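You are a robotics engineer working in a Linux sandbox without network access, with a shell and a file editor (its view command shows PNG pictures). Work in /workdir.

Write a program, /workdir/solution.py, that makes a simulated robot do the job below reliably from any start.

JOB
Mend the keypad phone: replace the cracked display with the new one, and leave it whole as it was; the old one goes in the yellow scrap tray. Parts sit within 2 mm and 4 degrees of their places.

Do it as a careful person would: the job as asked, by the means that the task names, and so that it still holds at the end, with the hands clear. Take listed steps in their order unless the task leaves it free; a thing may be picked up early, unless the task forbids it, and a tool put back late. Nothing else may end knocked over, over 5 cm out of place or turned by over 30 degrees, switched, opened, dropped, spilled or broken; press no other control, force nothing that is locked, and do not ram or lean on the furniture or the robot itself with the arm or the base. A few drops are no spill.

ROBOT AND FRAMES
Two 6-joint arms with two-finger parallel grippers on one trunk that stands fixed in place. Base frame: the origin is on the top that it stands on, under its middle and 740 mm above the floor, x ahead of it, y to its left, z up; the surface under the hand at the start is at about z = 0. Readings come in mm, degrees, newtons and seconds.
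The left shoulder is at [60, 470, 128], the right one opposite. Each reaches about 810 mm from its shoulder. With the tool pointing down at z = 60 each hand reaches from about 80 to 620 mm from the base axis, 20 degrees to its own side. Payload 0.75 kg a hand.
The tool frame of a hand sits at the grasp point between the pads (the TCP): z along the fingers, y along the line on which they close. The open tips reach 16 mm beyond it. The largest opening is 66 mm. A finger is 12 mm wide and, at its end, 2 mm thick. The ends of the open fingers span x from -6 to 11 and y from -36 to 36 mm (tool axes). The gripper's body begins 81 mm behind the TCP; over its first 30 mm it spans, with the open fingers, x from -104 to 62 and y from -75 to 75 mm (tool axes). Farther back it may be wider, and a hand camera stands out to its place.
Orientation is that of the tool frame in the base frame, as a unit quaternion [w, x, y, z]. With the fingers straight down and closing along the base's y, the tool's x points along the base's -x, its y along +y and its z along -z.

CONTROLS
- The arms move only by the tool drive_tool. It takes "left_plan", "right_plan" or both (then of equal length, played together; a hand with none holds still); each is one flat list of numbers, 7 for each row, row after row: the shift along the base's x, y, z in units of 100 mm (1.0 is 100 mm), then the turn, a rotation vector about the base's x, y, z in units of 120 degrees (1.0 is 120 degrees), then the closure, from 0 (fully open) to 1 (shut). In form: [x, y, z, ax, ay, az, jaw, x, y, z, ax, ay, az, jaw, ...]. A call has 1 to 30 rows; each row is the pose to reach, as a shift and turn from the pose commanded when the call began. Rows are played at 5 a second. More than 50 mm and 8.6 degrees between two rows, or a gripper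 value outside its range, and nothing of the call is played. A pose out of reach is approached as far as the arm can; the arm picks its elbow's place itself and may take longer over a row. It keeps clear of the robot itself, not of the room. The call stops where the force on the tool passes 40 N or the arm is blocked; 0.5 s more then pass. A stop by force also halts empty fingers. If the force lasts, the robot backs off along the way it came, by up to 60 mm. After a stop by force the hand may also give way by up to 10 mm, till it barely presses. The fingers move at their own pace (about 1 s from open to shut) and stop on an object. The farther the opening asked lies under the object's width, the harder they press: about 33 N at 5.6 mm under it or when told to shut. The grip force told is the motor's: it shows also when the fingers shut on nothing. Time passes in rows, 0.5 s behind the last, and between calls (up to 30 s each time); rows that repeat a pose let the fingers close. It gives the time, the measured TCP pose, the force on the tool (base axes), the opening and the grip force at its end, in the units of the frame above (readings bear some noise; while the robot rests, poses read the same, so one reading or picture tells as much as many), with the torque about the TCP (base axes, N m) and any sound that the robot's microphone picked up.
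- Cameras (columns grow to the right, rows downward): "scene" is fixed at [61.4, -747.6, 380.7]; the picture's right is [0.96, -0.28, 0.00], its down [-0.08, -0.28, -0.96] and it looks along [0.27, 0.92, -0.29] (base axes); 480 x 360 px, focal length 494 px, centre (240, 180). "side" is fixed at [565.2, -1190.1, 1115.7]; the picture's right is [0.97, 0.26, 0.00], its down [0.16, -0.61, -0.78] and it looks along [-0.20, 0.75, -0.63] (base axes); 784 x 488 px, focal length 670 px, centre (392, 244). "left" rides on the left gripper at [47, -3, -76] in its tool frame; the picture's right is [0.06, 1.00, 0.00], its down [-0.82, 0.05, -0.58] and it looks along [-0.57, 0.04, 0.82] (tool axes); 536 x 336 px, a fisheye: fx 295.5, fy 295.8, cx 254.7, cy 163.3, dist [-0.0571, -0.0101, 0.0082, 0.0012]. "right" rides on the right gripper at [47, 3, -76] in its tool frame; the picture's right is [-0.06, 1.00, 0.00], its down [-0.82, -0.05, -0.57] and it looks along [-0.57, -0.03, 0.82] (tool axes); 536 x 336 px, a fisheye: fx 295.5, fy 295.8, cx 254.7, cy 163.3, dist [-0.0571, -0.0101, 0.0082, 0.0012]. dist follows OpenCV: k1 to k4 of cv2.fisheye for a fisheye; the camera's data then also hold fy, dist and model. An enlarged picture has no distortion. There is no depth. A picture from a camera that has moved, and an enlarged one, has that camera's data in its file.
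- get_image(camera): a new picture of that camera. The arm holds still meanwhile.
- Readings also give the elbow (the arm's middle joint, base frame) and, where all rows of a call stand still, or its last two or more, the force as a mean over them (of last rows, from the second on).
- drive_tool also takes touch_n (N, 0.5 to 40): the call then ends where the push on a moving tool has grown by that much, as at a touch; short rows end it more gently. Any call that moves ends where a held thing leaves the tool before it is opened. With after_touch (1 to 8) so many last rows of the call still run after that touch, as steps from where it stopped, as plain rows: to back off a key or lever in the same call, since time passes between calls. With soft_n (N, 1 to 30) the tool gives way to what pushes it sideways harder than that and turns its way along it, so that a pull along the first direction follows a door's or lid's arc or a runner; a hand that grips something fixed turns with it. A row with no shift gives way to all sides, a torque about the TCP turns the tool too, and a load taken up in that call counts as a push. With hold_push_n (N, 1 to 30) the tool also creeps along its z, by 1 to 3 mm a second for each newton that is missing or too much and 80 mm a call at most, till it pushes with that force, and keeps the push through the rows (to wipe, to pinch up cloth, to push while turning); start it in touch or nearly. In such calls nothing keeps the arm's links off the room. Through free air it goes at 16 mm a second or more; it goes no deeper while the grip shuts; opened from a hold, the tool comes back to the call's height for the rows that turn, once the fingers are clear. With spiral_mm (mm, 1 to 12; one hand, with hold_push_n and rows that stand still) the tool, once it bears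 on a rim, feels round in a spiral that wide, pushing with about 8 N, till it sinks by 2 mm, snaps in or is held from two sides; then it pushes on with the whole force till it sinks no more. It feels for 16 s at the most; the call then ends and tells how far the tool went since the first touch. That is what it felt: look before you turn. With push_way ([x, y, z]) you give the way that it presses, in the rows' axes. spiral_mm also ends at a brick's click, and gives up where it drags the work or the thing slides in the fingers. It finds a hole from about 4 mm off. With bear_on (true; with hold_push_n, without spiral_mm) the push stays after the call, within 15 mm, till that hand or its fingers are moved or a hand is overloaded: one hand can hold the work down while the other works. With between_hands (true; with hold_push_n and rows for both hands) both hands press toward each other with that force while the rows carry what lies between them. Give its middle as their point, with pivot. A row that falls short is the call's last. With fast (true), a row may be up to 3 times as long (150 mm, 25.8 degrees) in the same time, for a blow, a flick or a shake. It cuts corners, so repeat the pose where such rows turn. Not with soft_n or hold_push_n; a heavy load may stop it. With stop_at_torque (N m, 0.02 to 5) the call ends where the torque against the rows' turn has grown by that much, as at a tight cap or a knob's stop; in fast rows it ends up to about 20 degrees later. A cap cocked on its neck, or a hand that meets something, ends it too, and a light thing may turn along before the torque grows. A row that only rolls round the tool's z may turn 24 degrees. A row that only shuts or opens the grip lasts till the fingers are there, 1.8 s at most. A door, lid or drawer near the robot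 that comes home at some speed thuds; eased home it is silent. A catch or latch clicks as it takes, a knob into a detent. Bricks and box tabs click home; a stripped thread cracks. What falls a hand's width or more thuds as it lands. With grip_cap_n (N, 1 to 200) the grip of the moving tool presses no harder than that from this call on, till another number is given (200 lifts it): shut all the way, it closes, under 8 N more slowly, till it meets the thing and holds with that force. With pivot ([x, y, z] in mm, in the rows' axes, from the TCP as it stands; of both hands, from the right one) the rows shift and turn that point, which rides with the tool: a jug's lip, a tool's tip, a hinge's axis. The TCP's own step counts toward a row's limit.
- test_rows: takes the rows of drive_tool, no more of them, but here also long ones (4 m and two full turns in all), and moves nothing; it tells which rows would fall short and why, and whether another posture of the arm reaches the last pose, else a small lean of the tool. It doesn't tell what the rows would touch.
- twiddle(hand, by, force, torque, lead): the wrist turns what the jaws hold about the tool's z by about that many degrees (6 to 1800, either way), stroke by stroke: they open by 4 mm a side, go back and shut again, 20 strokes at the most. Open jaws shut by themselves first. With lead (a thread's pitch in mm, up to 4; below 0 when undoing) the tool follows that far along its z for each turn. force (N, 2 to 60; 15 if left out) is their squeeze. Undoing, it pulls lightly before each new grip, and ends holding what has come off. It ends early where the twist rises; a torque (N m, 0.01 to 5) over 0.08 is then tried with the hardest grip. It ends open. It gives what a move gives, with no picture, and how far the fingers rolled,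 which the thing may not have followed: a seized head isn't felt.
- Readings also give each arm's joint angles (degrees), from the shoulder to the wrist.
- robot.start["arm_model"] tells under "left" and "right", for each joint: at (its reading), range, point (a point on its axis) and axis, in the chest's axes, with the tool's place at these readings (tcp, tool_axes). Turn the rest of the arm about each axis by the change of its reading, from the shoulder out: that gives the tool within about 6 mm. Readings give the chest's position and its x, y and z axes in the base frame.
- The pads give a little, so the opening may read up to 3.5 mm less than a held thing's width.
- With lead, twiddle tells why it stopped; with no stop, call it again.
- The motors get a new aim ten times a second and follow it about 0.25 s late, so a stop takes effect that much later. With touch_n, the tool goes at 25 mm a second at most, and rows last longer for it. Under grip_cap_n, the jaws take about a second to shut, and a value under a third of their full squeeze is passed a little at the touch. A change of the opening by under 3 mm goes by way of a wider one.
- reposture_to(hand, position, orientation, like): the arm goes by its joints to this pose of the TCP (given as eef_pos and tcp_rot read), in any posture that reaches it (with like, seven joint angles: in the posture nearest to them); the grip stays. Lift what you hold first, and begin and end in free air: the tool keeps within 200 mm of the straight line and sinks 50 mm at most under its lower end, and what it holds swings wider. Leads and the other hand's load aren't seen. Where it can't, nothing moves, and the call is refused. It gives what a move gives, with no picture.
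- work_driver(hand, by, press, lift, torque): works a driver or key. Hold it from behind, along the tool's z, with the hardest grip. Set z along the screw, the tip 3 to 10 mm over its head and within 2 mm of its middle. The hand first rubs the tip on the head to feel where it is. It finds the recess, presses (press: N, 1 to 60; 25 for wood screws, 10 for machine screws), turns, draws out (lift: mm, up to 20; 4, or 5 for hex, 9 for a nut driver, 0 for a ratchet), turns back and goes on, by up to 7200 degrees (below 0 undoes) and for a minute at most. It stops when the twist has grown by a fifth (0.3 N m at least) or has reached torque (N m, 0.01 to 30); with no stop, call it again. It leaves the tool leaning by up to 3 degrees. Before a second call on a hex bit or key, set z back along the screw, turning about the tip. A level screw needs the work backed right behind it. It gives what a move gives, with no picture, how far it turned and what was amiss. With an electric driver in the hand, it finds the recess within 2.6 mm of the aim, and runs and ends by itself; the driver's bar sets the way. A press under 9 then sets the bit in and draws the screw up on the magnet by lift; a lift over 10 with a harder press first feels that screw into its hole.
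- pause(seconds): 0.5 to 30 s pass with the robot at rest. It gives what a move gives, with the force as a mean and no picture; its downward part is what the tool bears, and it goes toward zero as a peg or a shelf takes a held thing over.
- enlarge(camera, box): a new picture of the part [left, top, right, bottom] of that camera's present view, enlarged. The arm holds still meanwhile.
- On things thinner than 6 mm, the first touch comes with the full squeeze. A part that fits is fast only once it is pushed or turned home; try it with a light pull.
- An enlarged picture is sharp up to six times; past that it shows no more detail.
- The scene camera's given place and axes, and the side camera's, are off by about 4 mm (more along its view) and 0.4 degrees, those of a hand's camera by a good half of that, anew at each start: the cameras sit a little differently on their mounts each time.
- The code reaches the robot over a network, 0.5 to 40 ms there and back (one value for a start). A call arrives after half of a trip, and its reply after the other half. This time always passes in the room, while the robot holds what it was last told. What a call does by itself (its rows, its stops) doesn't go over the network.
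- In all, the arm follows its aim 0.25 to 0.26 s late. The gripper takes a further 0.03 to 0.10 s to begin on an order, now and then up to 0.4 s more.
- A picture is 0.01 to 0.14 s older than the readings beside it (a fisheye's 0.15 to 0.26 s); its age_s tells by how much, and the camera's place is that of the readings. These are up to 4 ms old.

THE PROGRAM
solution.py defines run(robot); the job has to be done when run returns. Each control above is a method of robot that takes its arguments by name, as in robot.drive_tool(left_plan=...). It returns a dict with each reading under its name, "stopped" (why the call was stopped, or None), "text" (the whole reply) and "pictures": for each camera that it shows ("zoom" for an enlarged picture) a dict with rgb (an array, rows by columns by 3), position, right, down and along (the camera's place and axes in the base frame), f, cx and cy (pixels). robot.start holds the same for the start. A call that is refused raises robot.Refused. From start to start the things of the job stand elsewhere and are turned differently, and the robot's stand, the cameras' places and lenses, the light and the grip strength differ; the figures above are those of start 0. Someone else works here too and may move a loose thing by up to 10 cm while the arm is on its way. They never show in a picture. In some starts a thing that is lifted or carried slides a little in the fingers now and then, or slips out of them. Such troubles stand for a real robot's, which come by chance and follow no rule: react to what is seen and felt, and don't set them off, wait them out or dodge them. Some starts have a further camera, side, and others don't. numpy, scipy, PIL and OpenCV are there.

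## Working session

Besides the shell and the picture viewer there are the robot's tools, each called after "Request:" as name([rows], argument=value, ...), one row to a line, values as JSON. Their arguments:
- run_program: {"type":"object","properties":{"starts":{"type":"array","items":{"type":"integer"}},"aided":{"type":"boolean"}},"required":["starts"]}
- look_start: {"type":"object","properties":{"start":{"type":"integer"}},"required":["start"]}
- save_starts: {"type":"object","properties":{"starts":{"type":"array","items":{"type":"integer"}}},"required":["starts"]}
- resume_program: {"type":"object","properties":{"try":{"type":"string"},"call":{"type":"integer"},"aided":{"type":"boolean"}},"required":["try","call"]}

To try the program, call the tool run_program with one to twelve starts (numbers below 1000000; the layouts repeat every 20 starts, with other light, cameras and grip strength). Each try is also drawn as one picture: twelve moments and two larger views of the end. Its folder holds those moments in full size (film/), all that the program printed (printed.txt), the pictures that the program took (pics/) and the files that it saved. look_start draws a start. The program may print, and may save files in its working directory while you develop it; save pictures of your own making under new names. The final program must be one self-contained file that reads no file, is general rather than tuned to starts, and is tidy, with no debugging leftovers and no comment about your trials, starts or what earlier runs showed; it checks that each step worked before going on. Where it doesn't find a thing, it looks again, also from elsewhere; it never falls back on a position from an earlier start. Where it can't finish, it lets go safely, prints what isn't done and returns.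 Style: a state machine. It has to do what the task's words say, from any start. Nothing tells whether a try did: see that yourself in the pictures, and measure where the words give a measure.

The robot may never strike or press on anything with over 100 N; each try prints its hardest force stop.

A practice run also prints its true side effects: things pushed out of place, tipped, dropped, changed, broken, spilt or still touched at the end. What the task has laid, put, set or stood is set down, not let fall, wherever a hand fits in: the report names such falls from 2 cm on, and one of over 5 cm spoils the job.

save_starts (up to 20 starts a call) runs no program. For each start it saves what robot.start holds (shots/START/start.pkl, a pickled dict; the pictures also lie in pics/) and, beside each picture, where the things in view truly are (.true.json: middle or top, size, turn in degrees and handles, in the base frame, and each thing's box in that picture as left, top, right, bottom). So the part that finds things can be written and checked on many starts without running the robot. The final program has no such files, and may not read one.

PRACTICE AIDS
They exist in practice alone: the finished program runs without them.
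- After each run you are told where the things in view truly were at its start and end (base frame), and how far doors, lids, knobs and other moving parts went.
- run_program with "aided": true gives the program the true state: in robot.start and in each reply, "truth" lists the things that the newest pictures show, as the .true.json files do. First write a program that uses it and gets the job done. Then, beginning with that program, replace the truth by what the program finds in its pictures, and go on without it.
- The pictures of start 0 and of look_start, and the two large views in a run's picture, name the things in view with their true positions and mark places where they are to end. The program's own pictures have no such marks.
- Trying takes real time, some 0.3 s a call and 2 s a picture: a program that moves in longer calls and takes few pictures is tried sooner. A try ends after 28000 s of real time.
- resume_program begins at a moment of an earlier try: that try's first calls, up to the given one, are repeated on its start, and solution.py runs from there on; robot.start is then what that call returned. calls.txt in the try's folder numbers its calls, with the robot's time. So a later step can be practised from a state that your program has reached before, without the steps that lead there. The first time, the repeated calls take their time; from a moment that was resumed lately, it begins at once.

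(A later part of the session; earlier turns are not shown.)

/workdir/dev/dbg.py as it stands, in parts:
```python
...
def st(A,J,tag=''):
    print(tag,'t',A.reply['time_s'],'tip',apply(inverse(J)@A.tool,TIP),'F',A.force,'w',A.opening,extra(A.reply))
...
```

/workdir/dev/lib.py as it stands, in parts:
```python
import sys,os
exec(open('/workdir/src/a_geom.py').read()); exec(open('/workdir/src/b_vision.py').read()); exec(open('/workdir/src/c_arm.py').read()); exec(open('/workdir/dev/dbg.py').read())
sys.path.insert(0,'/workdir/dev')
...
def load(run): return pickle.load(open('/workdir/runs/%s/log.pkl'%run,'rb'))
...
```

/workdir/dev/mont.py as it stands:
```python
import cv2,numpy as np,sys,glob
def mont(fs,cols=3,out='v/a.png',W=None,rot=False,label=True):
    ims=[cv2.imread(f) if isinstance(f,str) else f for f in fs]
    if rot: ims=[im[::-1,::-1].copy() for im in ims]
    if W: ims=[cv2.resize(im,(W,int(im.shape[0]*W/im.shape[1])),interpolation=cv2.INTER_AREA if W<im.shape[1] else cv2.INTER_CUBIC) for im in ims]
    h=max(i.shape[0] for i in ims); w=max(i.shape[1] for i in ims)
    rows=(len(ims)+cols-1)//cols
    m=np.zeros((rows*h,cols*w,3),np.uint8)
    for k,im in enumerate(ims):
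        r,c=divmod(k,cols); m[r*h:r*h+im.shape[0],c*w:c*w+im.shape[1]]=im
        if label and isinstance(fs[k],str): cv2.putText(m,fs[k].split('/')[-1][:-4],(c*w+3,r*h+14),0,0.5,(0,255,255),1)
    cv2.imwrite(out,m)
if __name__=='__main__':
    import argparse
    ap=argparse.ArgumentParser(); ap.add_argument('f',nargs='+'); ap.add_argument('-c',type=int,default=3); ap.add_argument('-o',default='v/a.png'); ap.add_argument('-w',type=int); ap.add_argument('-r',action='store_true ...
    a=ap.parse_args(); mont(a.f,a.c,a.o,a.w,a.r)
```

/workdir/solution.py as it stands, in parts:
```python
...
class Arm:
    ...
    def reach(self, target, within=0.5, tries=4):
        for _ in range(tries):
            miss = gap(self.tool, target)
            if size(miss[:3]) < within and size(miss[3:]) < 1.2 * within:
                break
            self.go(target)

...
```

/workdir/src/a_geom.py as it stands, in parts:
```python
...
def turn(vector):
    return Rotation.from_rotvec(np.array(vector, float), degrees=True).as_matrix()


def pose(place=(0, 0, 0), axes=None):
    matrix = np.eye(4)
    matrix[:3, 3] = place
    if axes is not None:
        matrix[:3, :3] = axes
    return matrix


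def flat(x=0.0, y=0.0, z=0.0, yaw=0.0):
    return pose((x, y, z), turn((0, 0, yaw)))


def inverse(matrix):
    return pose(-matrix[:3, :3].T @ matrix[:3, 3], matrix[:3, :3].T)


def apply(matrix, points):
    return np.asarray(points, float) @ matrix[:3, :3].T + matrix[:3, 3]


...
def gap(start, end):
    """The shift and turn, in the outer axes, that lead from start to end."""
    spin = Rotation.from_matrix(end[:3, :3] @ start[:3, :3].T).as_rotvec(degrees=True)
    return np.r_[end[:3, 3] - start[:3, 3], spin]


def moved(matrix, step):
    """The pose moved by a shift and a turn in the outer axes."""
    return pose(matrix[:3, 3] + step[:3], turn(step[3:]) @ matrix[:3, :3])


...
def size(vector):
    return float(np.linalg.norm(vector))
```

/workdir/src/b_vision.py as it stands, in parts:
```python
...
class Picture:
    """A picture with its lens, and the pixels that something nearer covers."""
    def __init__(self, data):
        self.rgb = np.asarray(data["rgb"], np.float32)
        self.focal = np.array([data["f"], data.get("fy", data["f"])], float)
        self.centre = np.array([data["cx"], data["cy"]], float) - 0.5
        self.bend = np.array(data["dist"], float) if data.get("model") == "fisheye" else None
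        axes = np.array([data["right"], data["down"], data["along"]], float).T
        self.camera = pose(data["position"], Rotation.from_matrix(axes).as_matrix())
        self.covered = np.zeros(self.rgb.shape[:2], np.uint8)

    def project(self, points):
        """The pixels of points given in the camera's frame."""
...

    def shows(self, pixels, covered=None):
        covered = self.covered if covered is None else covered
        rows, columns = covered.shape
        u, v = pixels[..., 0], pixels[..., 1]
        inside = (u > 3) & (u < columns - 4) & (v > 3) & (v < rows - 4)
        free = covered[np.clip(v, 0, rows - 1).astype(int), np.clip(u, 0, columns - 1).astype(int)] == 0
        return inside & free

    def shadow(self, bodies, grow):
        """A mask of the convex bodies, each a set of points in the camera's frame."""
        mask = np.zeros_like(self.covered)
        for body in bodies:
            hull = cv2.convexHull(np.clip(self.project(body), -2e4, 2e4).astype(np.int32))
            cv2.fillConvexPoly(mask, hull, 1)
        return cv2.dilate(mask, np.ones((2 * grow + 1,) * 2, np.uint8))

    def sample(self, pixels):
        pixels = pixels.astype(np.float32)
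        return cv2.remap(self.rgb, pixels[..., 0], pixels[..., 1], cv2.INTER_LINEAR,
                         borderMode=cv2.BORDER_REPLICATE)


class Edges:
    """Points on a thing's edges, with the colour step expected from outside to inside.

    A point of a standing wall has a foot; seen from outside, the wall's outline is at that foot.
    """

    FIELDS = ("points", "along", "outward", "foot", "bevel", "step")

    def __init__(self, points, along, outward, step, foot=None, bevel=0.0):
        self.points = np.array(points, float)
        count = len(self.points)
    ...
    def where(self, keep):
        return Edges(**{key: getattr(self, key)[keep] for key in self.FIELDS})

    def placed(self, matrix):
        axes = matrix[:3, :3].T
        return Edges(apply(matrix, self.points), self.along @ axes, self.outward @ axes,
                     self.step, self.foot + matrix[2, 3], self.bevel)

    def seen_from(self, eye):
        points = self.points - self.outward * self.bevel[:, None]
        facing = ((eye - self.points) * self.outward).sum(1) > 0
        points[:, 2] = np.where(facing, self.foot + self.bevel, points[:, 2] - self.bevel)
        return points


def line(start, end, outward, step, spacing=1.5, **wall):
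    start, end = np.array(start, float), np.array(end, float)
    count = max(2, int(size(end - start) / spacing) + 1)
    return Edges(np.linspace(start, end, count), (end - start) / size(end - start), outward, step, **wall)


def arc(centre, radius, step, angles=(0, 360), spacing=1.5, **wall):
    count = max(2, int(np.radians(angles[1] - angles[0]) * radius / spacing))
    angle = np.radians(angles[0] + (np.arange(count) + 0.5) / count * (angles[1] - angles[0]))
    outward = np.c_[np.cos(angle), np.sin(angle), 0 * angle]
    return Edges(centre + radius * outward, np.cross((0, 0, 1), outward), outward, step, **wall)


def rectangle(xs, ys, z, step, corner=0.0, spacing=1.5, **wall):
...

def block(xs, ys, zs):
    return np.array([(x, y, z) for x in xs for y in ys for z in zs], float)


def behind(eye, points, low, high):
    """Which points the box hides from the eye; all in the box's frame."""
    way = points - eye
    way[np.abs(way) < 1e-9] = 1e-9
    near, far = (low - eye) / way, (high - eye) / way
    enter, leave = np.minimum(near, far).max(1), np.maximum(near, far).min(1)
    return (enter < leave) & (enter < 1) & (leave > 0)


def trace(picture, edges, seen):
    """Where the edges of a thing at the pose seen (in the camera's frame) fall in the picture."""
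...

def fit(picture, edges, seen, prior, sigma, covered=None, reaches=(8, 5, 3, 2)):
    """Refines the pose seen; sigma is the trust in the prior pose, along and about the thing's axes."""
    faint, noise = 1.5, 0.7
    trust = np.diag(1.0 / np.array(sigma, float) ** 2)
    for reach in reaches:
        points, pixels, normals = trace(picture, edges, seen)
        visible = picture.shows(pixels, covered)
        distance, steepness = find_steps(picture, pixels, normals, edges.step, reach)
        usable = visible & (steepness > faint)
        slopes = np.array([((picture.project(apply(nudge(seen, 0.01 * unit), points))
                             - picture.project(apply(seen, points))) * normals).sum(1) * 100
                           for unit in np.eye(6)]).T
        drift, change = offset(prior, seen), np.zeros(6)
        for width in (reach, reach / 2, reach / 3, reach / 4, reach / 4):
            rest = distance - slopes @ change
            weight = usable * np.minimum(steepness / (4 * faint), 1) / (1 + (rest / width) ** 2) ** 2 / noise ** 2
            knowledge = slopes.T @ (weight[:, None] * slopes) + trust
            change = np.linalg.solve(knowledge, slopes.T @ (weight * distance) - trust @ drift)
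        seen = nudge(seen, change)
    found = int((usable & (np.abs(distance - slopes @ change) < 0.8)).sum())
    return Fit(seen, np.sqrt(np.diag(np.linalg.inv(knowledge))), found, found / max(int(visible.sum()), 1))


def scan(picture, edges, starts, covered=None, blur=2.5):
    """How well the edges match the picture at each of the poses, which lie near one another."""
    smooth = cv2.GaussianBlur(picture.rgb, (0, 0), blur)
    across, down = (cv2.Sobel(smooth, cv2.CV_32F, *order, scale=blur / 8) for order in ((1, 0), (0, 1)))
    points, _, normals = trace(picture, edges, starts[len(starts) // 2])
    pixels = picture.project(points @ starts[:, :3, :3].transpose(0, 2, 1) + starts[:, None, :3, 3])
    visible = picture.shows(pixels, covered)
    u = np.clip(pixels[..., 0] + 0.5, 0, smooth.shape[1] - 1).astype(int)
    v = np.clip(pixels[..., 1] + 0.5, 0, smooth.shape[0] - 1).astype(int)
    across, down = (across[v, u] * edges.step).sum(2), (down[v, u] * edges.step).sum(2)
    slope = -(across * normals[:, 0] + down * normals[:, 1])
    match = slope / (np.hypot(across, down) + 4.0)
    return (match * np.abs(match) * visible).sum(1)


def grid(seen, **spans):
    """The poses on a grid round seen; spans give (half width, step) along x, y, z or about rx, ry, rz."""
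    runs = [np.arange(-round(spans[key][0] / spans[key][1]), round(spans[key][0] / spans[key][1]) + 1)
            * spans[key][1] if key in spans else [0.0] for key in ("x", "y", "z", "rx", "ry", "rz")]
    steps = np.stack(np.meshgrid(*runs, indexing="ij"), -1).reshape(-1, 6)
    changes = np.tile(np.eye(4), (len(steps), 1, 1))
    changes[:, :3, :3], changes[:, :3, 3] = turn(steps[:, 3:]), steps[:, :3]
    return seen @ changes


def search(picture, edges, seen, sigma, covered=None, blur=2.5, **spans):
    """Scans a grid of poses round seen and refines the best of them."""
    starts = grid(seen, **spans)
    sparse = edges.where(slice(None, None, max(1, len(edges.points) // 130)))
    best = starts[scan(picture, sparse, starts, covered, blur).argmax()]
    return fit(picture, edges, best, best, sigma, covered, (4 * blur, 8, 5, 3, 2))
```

View /workdir/v/a.png

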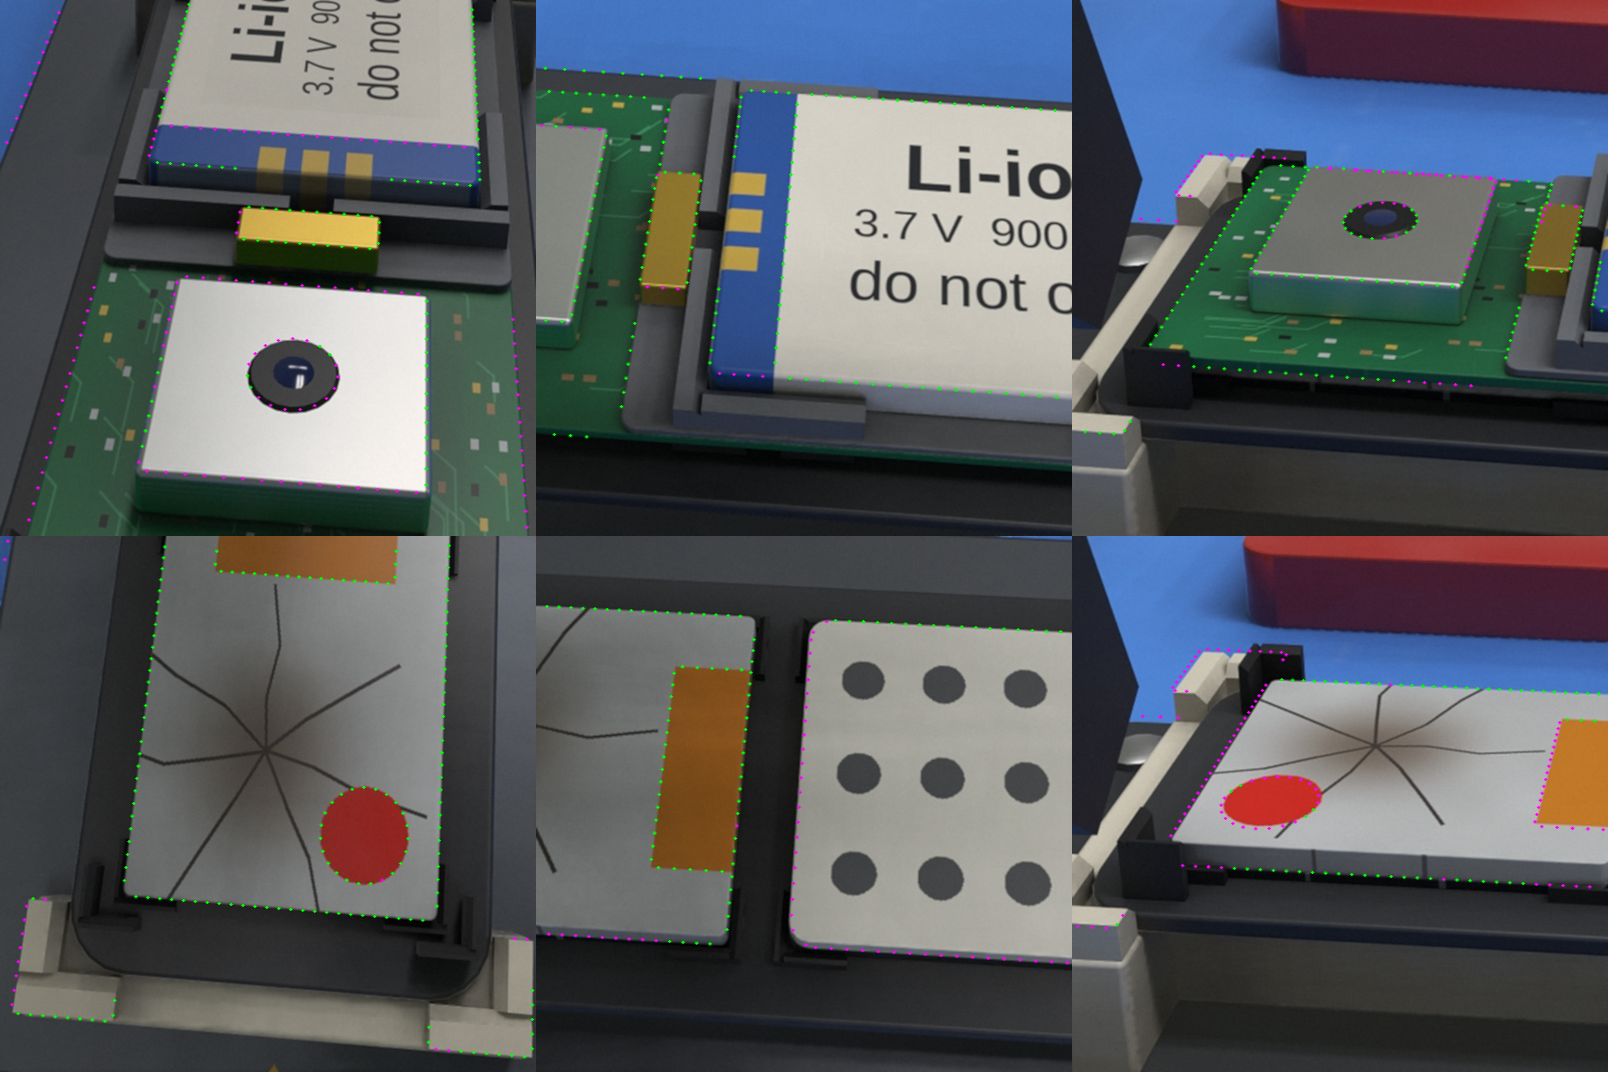

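```bash
cd /workdir; python3 - <<'E'
import json,glob,numpy as np,pickle
for s in range(20):
    T={}
    for f in glob.glob(f'shots/{s}/pics/*.true.json'):
        d=json.load(open(f)); d=d if isinstance(d,list) else d.get('things',d)
        for t in d: T[t['name']]=t
    c=np.array(T['battery cover']['centre']); st=pickle.load(open(f'shots/{s}/start.pkl','rb'))
    o=lambda n:(np.array(T[n]['centre'])-c)[:2].astype(int).tolist()+[T[n]['yaw']] if n in T else None
    print(s,c[:2],'new',o('new display'),'tray',o('scrap tray'),'leaf',o('leaflet'),T['leaflet']['size'] if 'leaflet' in T else '', 'L',np.round(st['left_eef_pos']),'R',np.round(st['right_eef_pos']),list(st['pictures']))
print(st['arm_model']['left']['range'])
E
python3 dev/mont.py -c 2 -w 784 shots/0/pics/000_side.png $(ls shots/*/pics/000_side.png | sed -n '3p;5p;8p')
```

```text
0 [263. -20.] new [-30, 190, -90.0] tray [105, 215, -90.0] leaf [317, -28, -86.0] [420.0, 193.0, 265.0] L [345. 235. 215.] R [ 336. -102.  214.] ['scene', 'right', 'left', 'side']
1 [263. -20.] new [-30, 190, -90.0] tray [105, 215, -90.0] leaf [309, -48, -84.0] [420.0, 193.0, 265.0] L [298. 191. 282.] R [ 331. -117.  214.] ['scene', 'right', 'left', 'side']
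2 [313.  80.] new [-30, 190, -90.0] tray [105, 215, -90.0] leaf [295, 57, -84.0] [420.0, 193.0, 265.0] L [288. 304. 328.] R [286. -11. 212.] ['scene', 'right', 'left', 'side']
3 [263.  80.] new [-30, 190, -90.0] tray None leaf None  L [278. 349. 280.] R [ 395. -470.  202.] ['scene', 'right', 'left', 'side']
4 [213.  30.] new [-30, 190, -90.0] tray [105, 215, -90.0] leaf [305, 41, -89.0] [420.0, 193.0, 265.0] L [316. 274. 275.] R [287.   2. 213.] ['scene', 'right', 'left', 'side']
5 [263. -20.] new [-30, 190, -90.0] tray [105, 215, -90.0] leaf [318, 39, -91.0] [420.0, 193.0, 265.0] L [357. 218. 215.] R [338. -93. 214.] ['scene', 'right', 'left', 'side']
6 [263. -20.] new [-30, 190, -90.0] tray [105, 215, -90.0] leaf [303, 59, -85.0] [420.0, 193.0, 265.0] L [389. 237. 215.] R [280. -65. 268.] ['scene', 'right', 'left', 'side']
7 [213.  30.] new [-30, 190, -85.0] tray [105, 215, -90.0] leaf [288, 29, -89.0] [420.0, 193.0, 265.0] L [421. 422. 250.] R [350. -34. 212.] ['scene', 'right', 'left', 'side']
8 [313. -20.] new [-30, 190, -90.0] tray [105, 215, -90.0] leaf [325, 108, -91.0] [420.0, 193.0, 265.0] L [294. 197. 309.] R [338. -93. 214.] ['scene', 'right', 'left', 'side']
9 [263. -20.] new [-32, 190, -93.0] tray [105, 215, -90.0] leaf [317, -96, -95.0] [420.0, 193.0, 265.0] L [372. 191. 214.] R [ 334. -110.  214.] ['scene', 'right', 'left', 'side']
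10 [263. -20.] new [-30, 190, -90.0] tray [105, 215, -90.0] leaf [287, -21, -88.0] [420.0, 193.0, 265.0] L [349. 229. 215.] R [ 334. -109.  214.] ['scene', 'right', 'left', 'side']
11 [263. -20.] new [-30, 190, -90.0] tray [105, 215, -90.0] leaf [290, -47, -85.0] [420.0, 193.0, 265.0] L [344. 238. 215.] R [ 337. -100.  235.] ['scene', 'right', 'left', 'side']
12 [263. -20.] new [-30, 190, -90.0] tray [105, 215, -90.0] leaf [298, 51, -89.0] [420.0, 193.0, 265.0] L [312. 168. 288.] R [ 335. -107.  213.] ['scene', 'right', 'left', 'side']
13 [263. -20.] new [-29, 191, -94.0] tray [105, 215, -90.0] leaf [321, -35, -85.0] [420.0, 193.0, 265.0] L [334. 251. 277.] R [338. -96. 214.] ['scene', 'right', 'left', 'side']
14 [263. -20.] new [-30, 190, -90.0] tray [105, 215, -90.0] leaf [318, 103, -85.0] [420.0, 193.0, 265.0] L [352. 225. 215.] R [277. -78. 274.] ['scene', 'right', 'left', 'side']
15 [263. -20.] new [-30, 190, -90.0] tray [75, 156, 167.0] leaf [303, -87, -91.0] [420.0, 193.0, 265.0] L [296. 194. 269.] R [ 333. -113.  238.] ['scene', 'right', 'left', 'side']
16 [213. -20.] new [-30, 190, -90.0] tray [105, 215, -90.0] leaf [300, 84, -88.0] [420.0, 193.0, 265.0] L [389. 319. 215.] R [346. -63. 213.] ['scene', 'right', 'left', 'side']
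17 [263. -20.] new [-30, 190, -90.0] tray [105, 215, -90.0] leaf [313, -58, -85.0] [420.0, 193.0, 265.0] L [304. 182. 255.] R [347. -56. 213.] ['scene', 'right', 'left', 'side']
18 [313.  80.] new [-30, 190, -90.0] tray [105, 215, -90.0] leaf [295, 27, -85.0] [420.0, 193.0, 265.0] L [368. 324. 285.] R [287. -10. 212.] ['scene', 'right', 'left', 'side']
19 [263. -20.] new [-30, 190, -90.0] tray [105, 215, -90.0] leaf [301, -50, -83.0] [420.0, 193.0, 265.0] L [373. 188. 214.] R [281. -62. 248.] ['scene', 'right', 'left', 'side']
[[-175.0, 175.0], [-104.0, 70.0], [0.0, 0.0], [2.0, 178.0], [-175.0, 175.0], [-105.0, 126.0], [-175.0, 175.0]]
```

View /workdir/v/a.png

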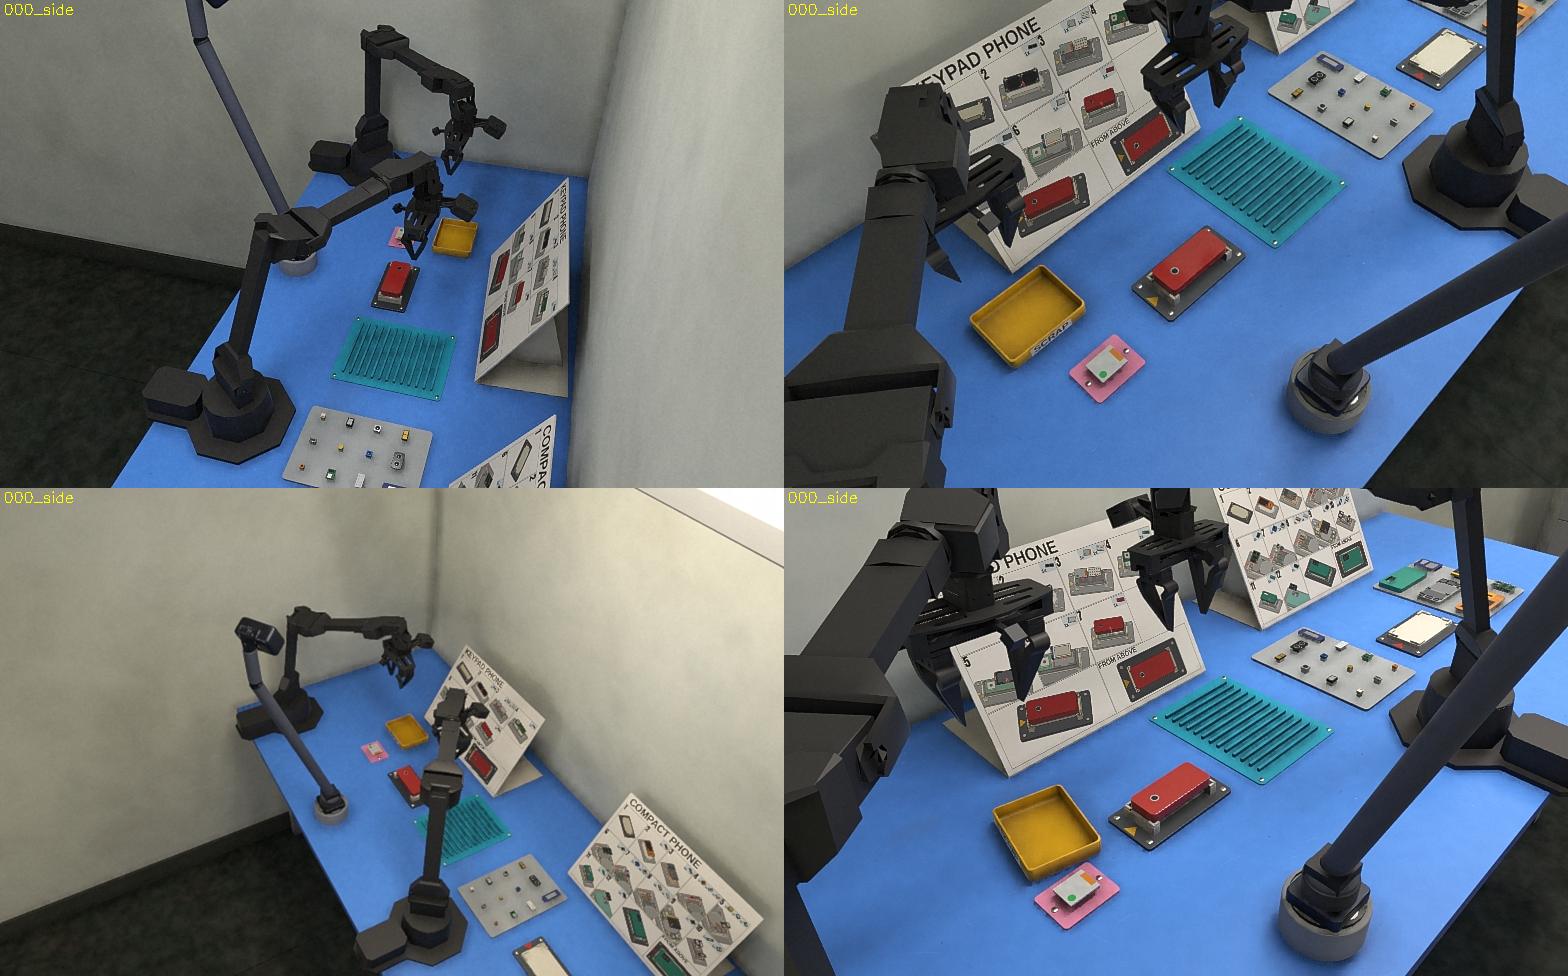

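```bash
cd /workdir; python3 - <<'E'
s=open('src/b_vision.py').read()
s=s.replace('''        self.covered = np.zeros(self.rgb.shape[:2], np.uint8)
''','''        self.covered = np.zeros(self.rgb.shape[:2], np.uint8)
        self.gradients = {}
''')
s=s.replace('''    def shows(self, pixels, covered=None):
        covered = self.covered if covered is None else covered
        rows, columns = covered.shape
''','''    def shows(self, pixels):
        rows, columns = self.covered.shape
''')
s=s.replace("free = covered[","free = self.covered[")
a=s.index('    def shadow('); b=s.index('    def sample(')
s=s[:a]+'''    def cover(self, bodies, grow):
        """Marks convex bodies, each a set of points in the camera's frame, as covering."""
        for body in bodies:
            hull = cv2.convexHull(np.clip(self.project(body), -2e4, 2e4).astype(np.int32))
            cv2.fillConvexPoly(self.covered, hull, 1)
        self.covered = cv2.dilate(self.covered, np.ones((2 * grow + 1,) * 2, np.uint8))

    def gradient(self, blur):
        if blur not in self.gradients:
            self.gradients[blur] = gradient(self.rgb, blur)
        return self.gradients[blur]

'''+s[b:]
s=s.replace('''class Edges:
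    """Points on a thing's edges, with the colour step expected from outside to inside.
''','''def gradient(image, blur):
    smooth = cv2.GaussianBlur(image, (0, 0), blur)
    return [cv2.Sobel(smooth, cv2.CV_32F, *order, scale=blur / 8) for order in ((1, 0), (0, 1))]


class Edges:
    """Points on a thing's edges, with the colour step expected from outside to inside (zero: any).
''')
s=s.replace('''    def placed(self, matrix):''','''    def thinned(self, count):
        return self.where(slice(None, None, max(1, len(self.points) // count)))

    def placed(self, matrix):''')
a=s.index('def block('); b=s.index('def behind(')
s=s[:a]+s[b:]
s=s.replace("def fit(picture, edges, seen, prior, sigma, covered=None, reaches=(8, 5, 3, 2)):","def fit(picture, edges, seen, prior, sigma, reaches=(8, 5, 3, 2)):")
s=s.replace("visible = picture.shows(pixels, covered)\n        distance","visible = picture.shows(pixels)\n        distance")
a=s.index('def scan('); b=s.index('def grid(')
s=s[:a]+'''def agreement(across, down, normals, steps):
    """From -1 to 1: how well colour gradients agree with edges of these outward normals and steps."""
    inward = -(across * normals[..., :1] + down * normals[..., 1:2])
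    signed = (inward * steps).sum(-1) / (np.hypot((across * steps).sum(-1), (down * steps).sum(-1)) + 4.0)
    loose = np.linalg.norm(inward, axis=-1) / (np.sqrt((across ** 2 + down ** 2).sum(-1)) + 4.0)
    return np.where(steps.any(-1), signed * np.abs(signed), 1.2 * loose ** 4 - 0.2)


def scan(picture, edges, starts, blur):
    """How well the edges match the picture at each of the poses, which lie near one another."""
    across, down = picture.gradient(blur)
    points, _, normals = trace(picture, edges, starts[len(starts) // 2])
    pixels = picture.project(points @ starts[:, :3, :3].transpose(0, 2, 1) + starts[:, None, :3, 3])
    u = np.clip(pixels[..., 0] + 0.5, 0, across.shape[1] - 1).astype(int)
    v = np.clip(pixels[..., 1] + 0.5, 0, across.shape[0] - 1).astype(int)
    return (agreement(across[v, u], down[v, u], normals, edges.step) * picture.shows(pixels)).sum(1)


'''+s[b:]
a=s.index('def search(')
s=s[:a]+'''def search(picture, edges, seen, sigma, blur=2.5, **spans):
    """Scans a grid of poses round seen and refines the best of them."""
    starts = grid(seen, **spans)
    best = starts[scan(picture, edges.thinned(110), starts, blur).argmax()]
    return fit(picture, edges, best, best, sigma, (3 * blur, 6, 4, 3, 2))


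def plan_view(picture, camera, centre, radius, cell):
    """The level plane through centre as seen from above (rows along y), and where the picture shows it."""
    run = np.arange(-radius, radius + cell / 2, cell)
    points = np.stack([*np.meshgrid(run, run), np.zeros((len(run),) * 2)], -1) + centre
    local = apply(inverse(camera), points)
    pixels = picture.project(local)
    return points, picture.sample(pixels), picture.shows(pixels) & (local[..., 2] > 20)


def hunt(picture, camera, edges, centre, radius, count):
    """The likeliest poses, at any yaw, of a thing that lies level within radius of centre."""
    cell, edges = 1.5, edges.thinned(70)
    top, margin = np.median(edges.points[:, 2]), int(np.abs(edges.points).max() * 1.5 / cell) + 8
    points, view, shown = plan_view(picture, camera, centre + (0, 0, top), radius + margin * cell, cell)
    across, down = gradient(view, 1.0)
    eye, span, responses = camera[:3, 3] - centre, len(view) - 2 * margin, {}
    best, best_yaw = np.full((span, span), -np.inf, np.float32), np.zeros((span, span))
    for yaw in range(0, 360, 4):
        turned = edges.placed(flat(yaw=yaw))
        spots = turned.seen_from(eye)
        spots = eye + (spots - eye) * ((eye[2] - top) / (eye[2] - spots[:, 2:]))
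        score = np.zeros((span, span), np.float32)
        for spot, outward, step in zip(spots, turned.outward, turned.step):
            key = (*step, round(np.degrees(np.arctan2(outward[1], outward[0])) / 20) % 18)
            if key not in responses:
                response = agreement(across, down, turn((0, 0, 20 * key[3]))[:2, 0], step) * shown
                responses[key] = cv2.dilate(response.astype(np.float32), np.ones((3, 3), np.uint8))
            u, v = np.clip(np.round(spot[:2] / cell), -margin, margin).astype(int) + margin
            score += responses[key][v:v + span, u:u + span]
        best_yaw[score > best] = yaw
        best = np.maximum(best, score)
    poses = []
    for _ in range(count):
        v, u = np.unravel_index(best.argmax(), best.shape)
        poses.append(flat(*points[v + margin, u + margin, :2], centre[2], best_yaw[v, u]))
        cv2.circle(best, (int(u), int(v)), 5, -1e9, -1)
    return poses


'''
open('src/b_vision.py','w').write(s)
E
cat > src/bb_shapes.py <<'E'
# ---------------------------------------------------------------------------
# The things of the job. Each frame lies in the middle of the thing's underside,
# with y toward the phone's camera end.
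# ---------------------------------------------------------------------------

ANY, LIGHT, DARK = (0, 0, 0), (1, 0, 0), (0, 0, -1)
RED, GREEN, WARM, COOL = (1, -1, 0), (0, 1, -1), (1, 0, -1), (-1, 0, 1)


class Shape:
    """A thing's edges and the boxes that it fills; for a part also its seat on the jig and its grip."""

    def __init__(self, name, edges, boxes, seat=None, grip=None):
        self.name, self.edges, self.seat, self.grip = name, edges, seat, grip
        self.boxes = np.array(boxes, float)
        self.low, self.high = self.boxes[:, 0].min(0), self.boxes[:, 1].max(0)
        self.width = self.high[0] - self.low[0]

    def corners(self, matrix):
        return apply(matrix, [(x, y, z) for x in (self.low[0], self.high[0])
                              for y in (self.low[1], self.high[1]) for z in (self.low[2], self.high[2])])

    def hides(self, eye, points, margin):
        return np.any([behind(eye, points, low - margin, high + margin) for low, high in self.boxes], 0)


def box(half_width, ys, zs):
    return (-half_width, ys[0], zs[0]), (half_width, ys[1], zs[1])


def make_jig():
    plate = rectangle((-42, 42), (-81.8, 81.8), 6.3, DARK, 7, 2.5, foot=0.3, bevel=1.0)
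    arrow = np.array([(10.2, 78.9, 6.3), (-10.2, 78.9, 6.3), (0, 64.7, 6.3)])
    edges = plate.where(plate.outward[:, 1] < 0.5)
    for start, end in zip(arrow, np.roll(arrow, -1, 0)):
        way = (end - start) / size(end - start)
        edges += line(start + 1.5 * way, end - 1.5 * way, np.cross(way, (0, 0, 1)), WARM)
    for x in (1, -1):
        for y in (1, -1):
            edges += (line((28.35 * x, 50 * y, 24), (28.35 * x, 59.5 * y, 24), (x, 0, 0), LIGHT, 1.3)
                      + line((18 * x, 60.3 * y, 24), (27.5 * x, 60.3 * y, 24), (0, y, 0), LIGHT, 1.3)
                      + line((26.3 * x, 49.05 * y, 24), (27.7 * x, 49.05 * y, 24), (0, -y, 0), LIGHT, 0.6))
    return Shape("jig", edges, [box(24, (-56, 56), (20, 22)), box(28.4, (49, 60.3), (6, 20)),
                                box(28.4, (-60.3, -49), (6, 20))])


def make_display(name, dot):
    tab = rectangle((-11, 11), (-22, -14.05), 4, WARM, spacing=1.2)
    edges = (rectangle((-17.5, 17.5), (-22, 22), 4, ANY, 1.5, foot=1.6) + tab.where(tab.outward[:, 1] > -0.5)
             + arc((-9, 14, 4), 5, dot, spacing=1.0))
    return Shape(name, edges, [box(17.5, (-22, 22), (0, 4))], flat(0, 26, 22), (0, 1.0))


def make_board():
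    edges = (rectangle((-20.4, 20.4), (-49.9, 49.9), 1.2, GREEN, 1.9, foot=0)
             + rectangle((-11.7, 11.7), (20.05, 41.75), 5.9, LIGHT)
             + arc((0, 30.9, 6.2), 3.95, (-1, 0, 0), spacing=1.3))
    return Shape("circuit board", edges, [box(20.5, (-50, 50), (0, 1.2)), box(11.7, (20, 42), (0, 6))],
                 flat(0, 0, 26), (-12, -2.0))


def make_frame():
    edges = (rectangle((-20.4, 20.4), (-32, 32), 1.3, ANY, 1.9, foot=0)
             + rectangle((-7, 7), (27.1, 31.7), 4.4, WARM, spacing=1.0))
    return Shape("battery frame", edges, [box(20.5, (-32, 32), (0, 1.3)), box(19.8, (-30, 27), (0, 4.2))],
                 flat(0, -17.6, 27.2), (5, 0.3))


def make_battery():
    band = rectangle((-17, 17), (19.85, 25.8), 5, COOL, 1.0, 1.3)
    edges = (rectangle((-17, 17), (-25.8, 19.85), 5, LIGHT, 1.5)
             + band.where((band.outward[:, 1] > -0.5) & (np.abs(band.points[:, 0]) > 7)))
    return Shape("battery", edges, [box(17, (-26, 26), (0, 5))], flat(0, -19.6, 28.6), (0, 1.5))


def make_stack(board, frame, battery):
    """The circuit board with the frame and the battery on it."""
    on_frame, on_battery = (inverse(board.seat) @ part.seat for part in (frame, battery))
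    edges = (board.edges.where(board.edges.points[:, 1] > 16) + battery.edges.placed(on_battery)
             + frame.edges.where(frame.edges.step.any(1)).placed(on_frame))
    boxes = [*board.boxes, *apply(on_frame, frame.boxes), *apply(on_battery, battery.boxes)]
    return Shape("board with frame and battery", edges, boxes, board.seat, board.grip)


def make_cover():
    edges = (rectangle((-24.05, 24.05), (-56.05, 56.05), 13.9, RED, 7.5, 2, foot=0.5, bevel=0.75)
             + arc((0, 30.9, 13.9), 6.05, (-1, 1, 0), spacing=1.3))
    return Shape("battery cover", edges, [box(24, (-56, 56), (0, 14))], flat(0, 0, 22), (0, 5.5))


JIG, COVER = make_jig(), make_cover()
BOARD, FRAME, BATTERY = make_board(), make_frame(), make_battery()
STACK = make_stack(BOARD, FRAME, BATTERY)
OLD, NEW = make_display("cracked display", RED), make_display("new display", (-1, 1, 0))
KEYPAD = Shape("keypad", rectangle((-17.5, 17.5), (-22.9, 22.9), 4, LIGHT, 2.5, foot=2.5),
               [box(17.5, (-23, 23), (0, 4))], flat(0, -25, 22), (0, 1.0))
TRAY = Shape("scrap tray", rectangle((-50, 50), (-65, 65), 24, WARM, 12, 3, foot=0, bevel=1.0),
             [box(50, (-65, 65), (0, 4))])


E
cat > src/c_arm.py <<'E'
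# ---------------------------------------------------------------------------
# One arm: its joints, their friction, and the camera on its hand
# ---------------------------------------------------------------------------

JOINTS = [0, 1, 3, 4, 5, 6]
OPENING = 66.0
TIP = np.array([4.2, 0.0, 16.0])
NEAR_VIEW, WIDE_VIEW = (105, 0, 405, 300), (70, 0, 440, 336)


class Trouble(Exception):
    """Something that keeps the present step from being finished."""


def hand(x, y, z):
    """The tool's pose with its fingertips at this point, closing along x, the camera toward +y."""
    return pose((x, y, z), [[0, 1, 0], [1, 0, 0], [0, 0, -1]]) @ pose(-TIP)


def finger_edges(opening):
    sides = []
    for side in (1, -1):
        def at(x, y, z):
            return x, side * (opening / 2 + y), z
        sides.append(line(at(8.0, 0, 16), at(0.5, 0, 16), (0, 0, 1), DARK, 1.0)
                     + line(at(-2.5, 0.26, 12), at(-19.0, 5.0, -34), (-1, 0, 0), DARK, 2.0)
                     + line(at(9.3, 3.4, 12.5), at(14.4, 14.05, -12), (1, 0, 0), DARK, 1.8))
    return sides[0] + sides[1]


def finger_bodies(opening):
    corners = np.array([(9.3, 0, 16), (-1.1, 0, 16), (8.6, 2, 16), (-23, 6.1, -45),
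                        (-23, 120, -45), (19, 120, -33), (18.8, 23.2, -33)])
    return [(corners + (0, opening / 2, 0)) * (1, side, 1) for side in (1, -1)]


class Arm:
    """Drives the joints so that they come to rest where they are wanted, despite their friction.

    A joint that moved last in the direction s rests at its aim + sag - s * slack; both are learnt
    from every move through free air.
    """

    def __init__(self, robot, side):
        self.robot, self.side = robot, side
        model, chest = robot.start["arm_model"][side], np.array(robot.start["chest position"], float)
        self.zero = np.array(model["at"], float)[JOINTS]
        self.limits = np.array(model["range"], float)[JOINTS]
        self.pivots = np.array(model["point"], float)[JOINTS] + chest
        self.axes = np.array(model["axis"], float)[JOINTS]
        self.axes /= np.linalg.norm(self.axes, axis=1)[:, None]
        self.home = pose(model["tcp"] + chest, Rotation.from_matrix(np.array(model["tool_axes"]).T).as_matrix())
        self.sounds = []
        self.take(robot.start)
        self.aim, self.jaw = self.q.copy(), 0.0
        self.friction = np.c_[np.zeros(6), (0.32, 0.78, 0.3, 0.08, 0.04, 0.35)]
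        self.doubt = np.tile(np.diag((1.0, 0.01)), (6, 1, 1))
        self.mount = self.given_mount = inverse(self.read) @ Picture(robot.start["pictures"][side]).camera
        self.error = np.zeros(6)

    def take(self, reply):
        w, x, y, z = reply[self.side + "_tcp_rot"]
        self.read = pose(reply[self.side + "_eef_pos"], Rotation.from_quat((x, y, z, w)).as_matrix())
        self.q = self.joints_for(self.read, np.array(reply[self.side + "_joint angles"], float)[JOINTS])[0]
        self.force = np.array(reply[self.side + "_contact_force"], float)
        self.opening = float(reply[self.side + "_gripper_width"])
        self.stopped = reply.get("stopped")
        for heard in re.findall(r"heard:(.*)", reply.get("text", "")):
            self.sounds += re.findall(r"[a-z]+", heard)

    @property
    def tool(self):
        """Where the tool is believed to be: the reading, corrected by what the camera last saw."""
        return moved(self.read, self.error)

    @property
    def camera(self):
        return self.tool @ self.mount

    def forward(self, q):
        chain, axes, pivots = np.eye(4), [], []
        for axis, pivot, spin in zip(self.axes, self.pivots, turn(self.axes * (q - self.zero)[:, None])):
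            axes.append(chain[:3, :3] @ axis)
            pivots.append(apply(chain, pivot))
            chain = chain @ pose(pivot - spin @ pivot, spin)
        tool = chain @ self.home
        return tool, np.c_[np.radians(np.cross(axes, tool[:3, 3] - pivots)), axes].T

    def joints_for(self, target, q):
        """The joints nearest q that give the tool this reading, and whether they are in reach."""
        q = np.array(q, float)
        for _ in range(40):
            tool, slopes = self.forward(q)
            miss = gap(tool, target)
            if np.abs(miss).max() < 1e-3:
                inside = np.all(q > self.limits[:, 0] + 3) and np.all(q < self.limits[:, 1] - 3)
                return q, bool(inside and q[2] > 22)
            step = np.linalg.solve(slopes.T @ slopes + 1e-4 * np.eye(6), slopes.T @ miss)
            q += step * min(1.0, 15 / np.abs(step).max())
        return q, False

    def reaches(self, target):
        return self.joints_for(moved(target, -self.error), self.q)[1]

    def play(self, aims, **options):
        """Plays joint aims as rows, dividing steps too long for one; tells whether all were played."""
        fine, last = [], self.aim
        for aim in aims:
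            step = gap(self.forward(last)[0], self.forward(aim)[0])
            count = int(max(size(step[:3]) / 42, size(step[3:]) / 7.5)) + 1
            fine += list(np.linspace(last, aim, count + 1)[1:])
            last = aim
        for first in range(0, len(fine), 30):
            start = self.forward(self.aim)[0]
            rows = [np.r_[gap(start, self.forward(aim)[0]) / ([100] * 3 + [120] * 3), self.jaw]
                    for aim in fine[first:first + 30]]
            self.take(self.robot.drive_tool(**{self.side + "_plan": np.concatenate(rows).tolist()}, **options))
            self.aim = fine[first + len(rows) - 1]
            if self.stopped:
                self.aim = self.q - self.friction[:, 0]
                self.doubt[:, 0, 0] = 1.0
                return False
        return True

    def learn(self, directions):
        for joint in np.flatnonzero(directions):
            row, doubt = np.array([1.0, -directions[joint]]), self.doubt[joint] + np.diag((0.001, 0.0001))
            gain = doubt @ row / (row @ doubt @ row + 0.04)
            self.friction[joint] += gain * (self.q[joint] - self.aim[joint] - row @ self.friction[joint])
            self.doubt[joint] = doubt - np.outer(gain, row @ doubt)
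        self.friction[:, 1] = np.maximum(self.friction[:, 1], 0)

    def go(self, *targets, pace=25.0, free=True, **options):
        """Moves the tool straight from target to target, pace mm a row, and slowly at the end."""
        path, here, travel = [self.q], self.read, 0.0
        for target in targets:
            goal = moved(target, -self.error)
            step = gap(here, goal)
            length = max(size(step[:3]), 4 * size(step[3:]), 1e-6)
            easing = [left for left in (12.0, 6.0, 3.0, 1.5, 0.5)
                      if left < min(length / 2, pace) and target is targets[-1]] + [0.0]
            count = int((length - easing[0]) / pace) + 1
            for mark in np.r_[np.linspace(0, length - easing[0], count + 1)[1:], length - np.array(easing[1:])]:
                q, reached = self.joints_for(moved(here, step * mark / length), path[-1])
                if not reached:
                    raise Trouble("a place is out of the arm's reach")
                path.append(q)
            here, travel = goal, travel + length
        sag, slack = self.friction.T
        aims, anchor, directions = [], path[0], np.zeros(6)
        for q in path[1:]:
            going = np.abs(q - anchor) > 0.07
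            directions = np.where(going, np.sign(q - anchor), directions)
            anchor = np.where(going, q, anchor)
            aims.append(q - sag + directions * slack)
        done = self.play(aims + aims[-1:] * 2, **options)
        if done and free:
            self.doubt[:, 0, 0] += (travel / 400) ** 2
            self.learn(directions * ((self.q - path[0]) * directions > 0.3))
        return done

    def rest(self):
        """Sets the aim where the joints stand, so that they press no longer."""
        self.play([self.q - self.friction[:, 0]] * 2)

    def set_jaw(self, opening, **options):
        self.jaw = float(np.clip(1 - opening / OPENING, 0, 1))
        self.play([self.aim] * 3, **options)

    def photo(self, view=NEAR_VIEW, fingers=True):
        """An enlarged picture from the hand, with the fingers marked as covering."""
        picture = Picture(self.robot.enlarge(camera=self.side, box=list(view))["pictures"]["zoom"])
        self.read = picture.camera @ inverse(self.given_mount)
        self.q = self.joints_for(self.read, self.q)[0]
        if fingers:
            picture.cover([apply(inverse(self.mount), body) for body in finger_bodies(self.opening)], 3)
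        return picture

    def find_mount(self):
        """Finds where the camera truly sits on the hand, from the outline of the fingers."""
        result = search(self.photo((100, 30, 410, 336), False), finger_edges(self.opening), inverse(self.mount),
                        (5, 5, 5, 0.3, 0.3, 0.3), x=(9, 1), y=(9, 1), z=(10, 2))
        if result.share > 0.6:
            self.mount = inverse(result.seen)
        return result.share > 0.6


E
sed -i '1s/^/import re\n\n/' src/a_geom.py
```

```text
(no output)
```

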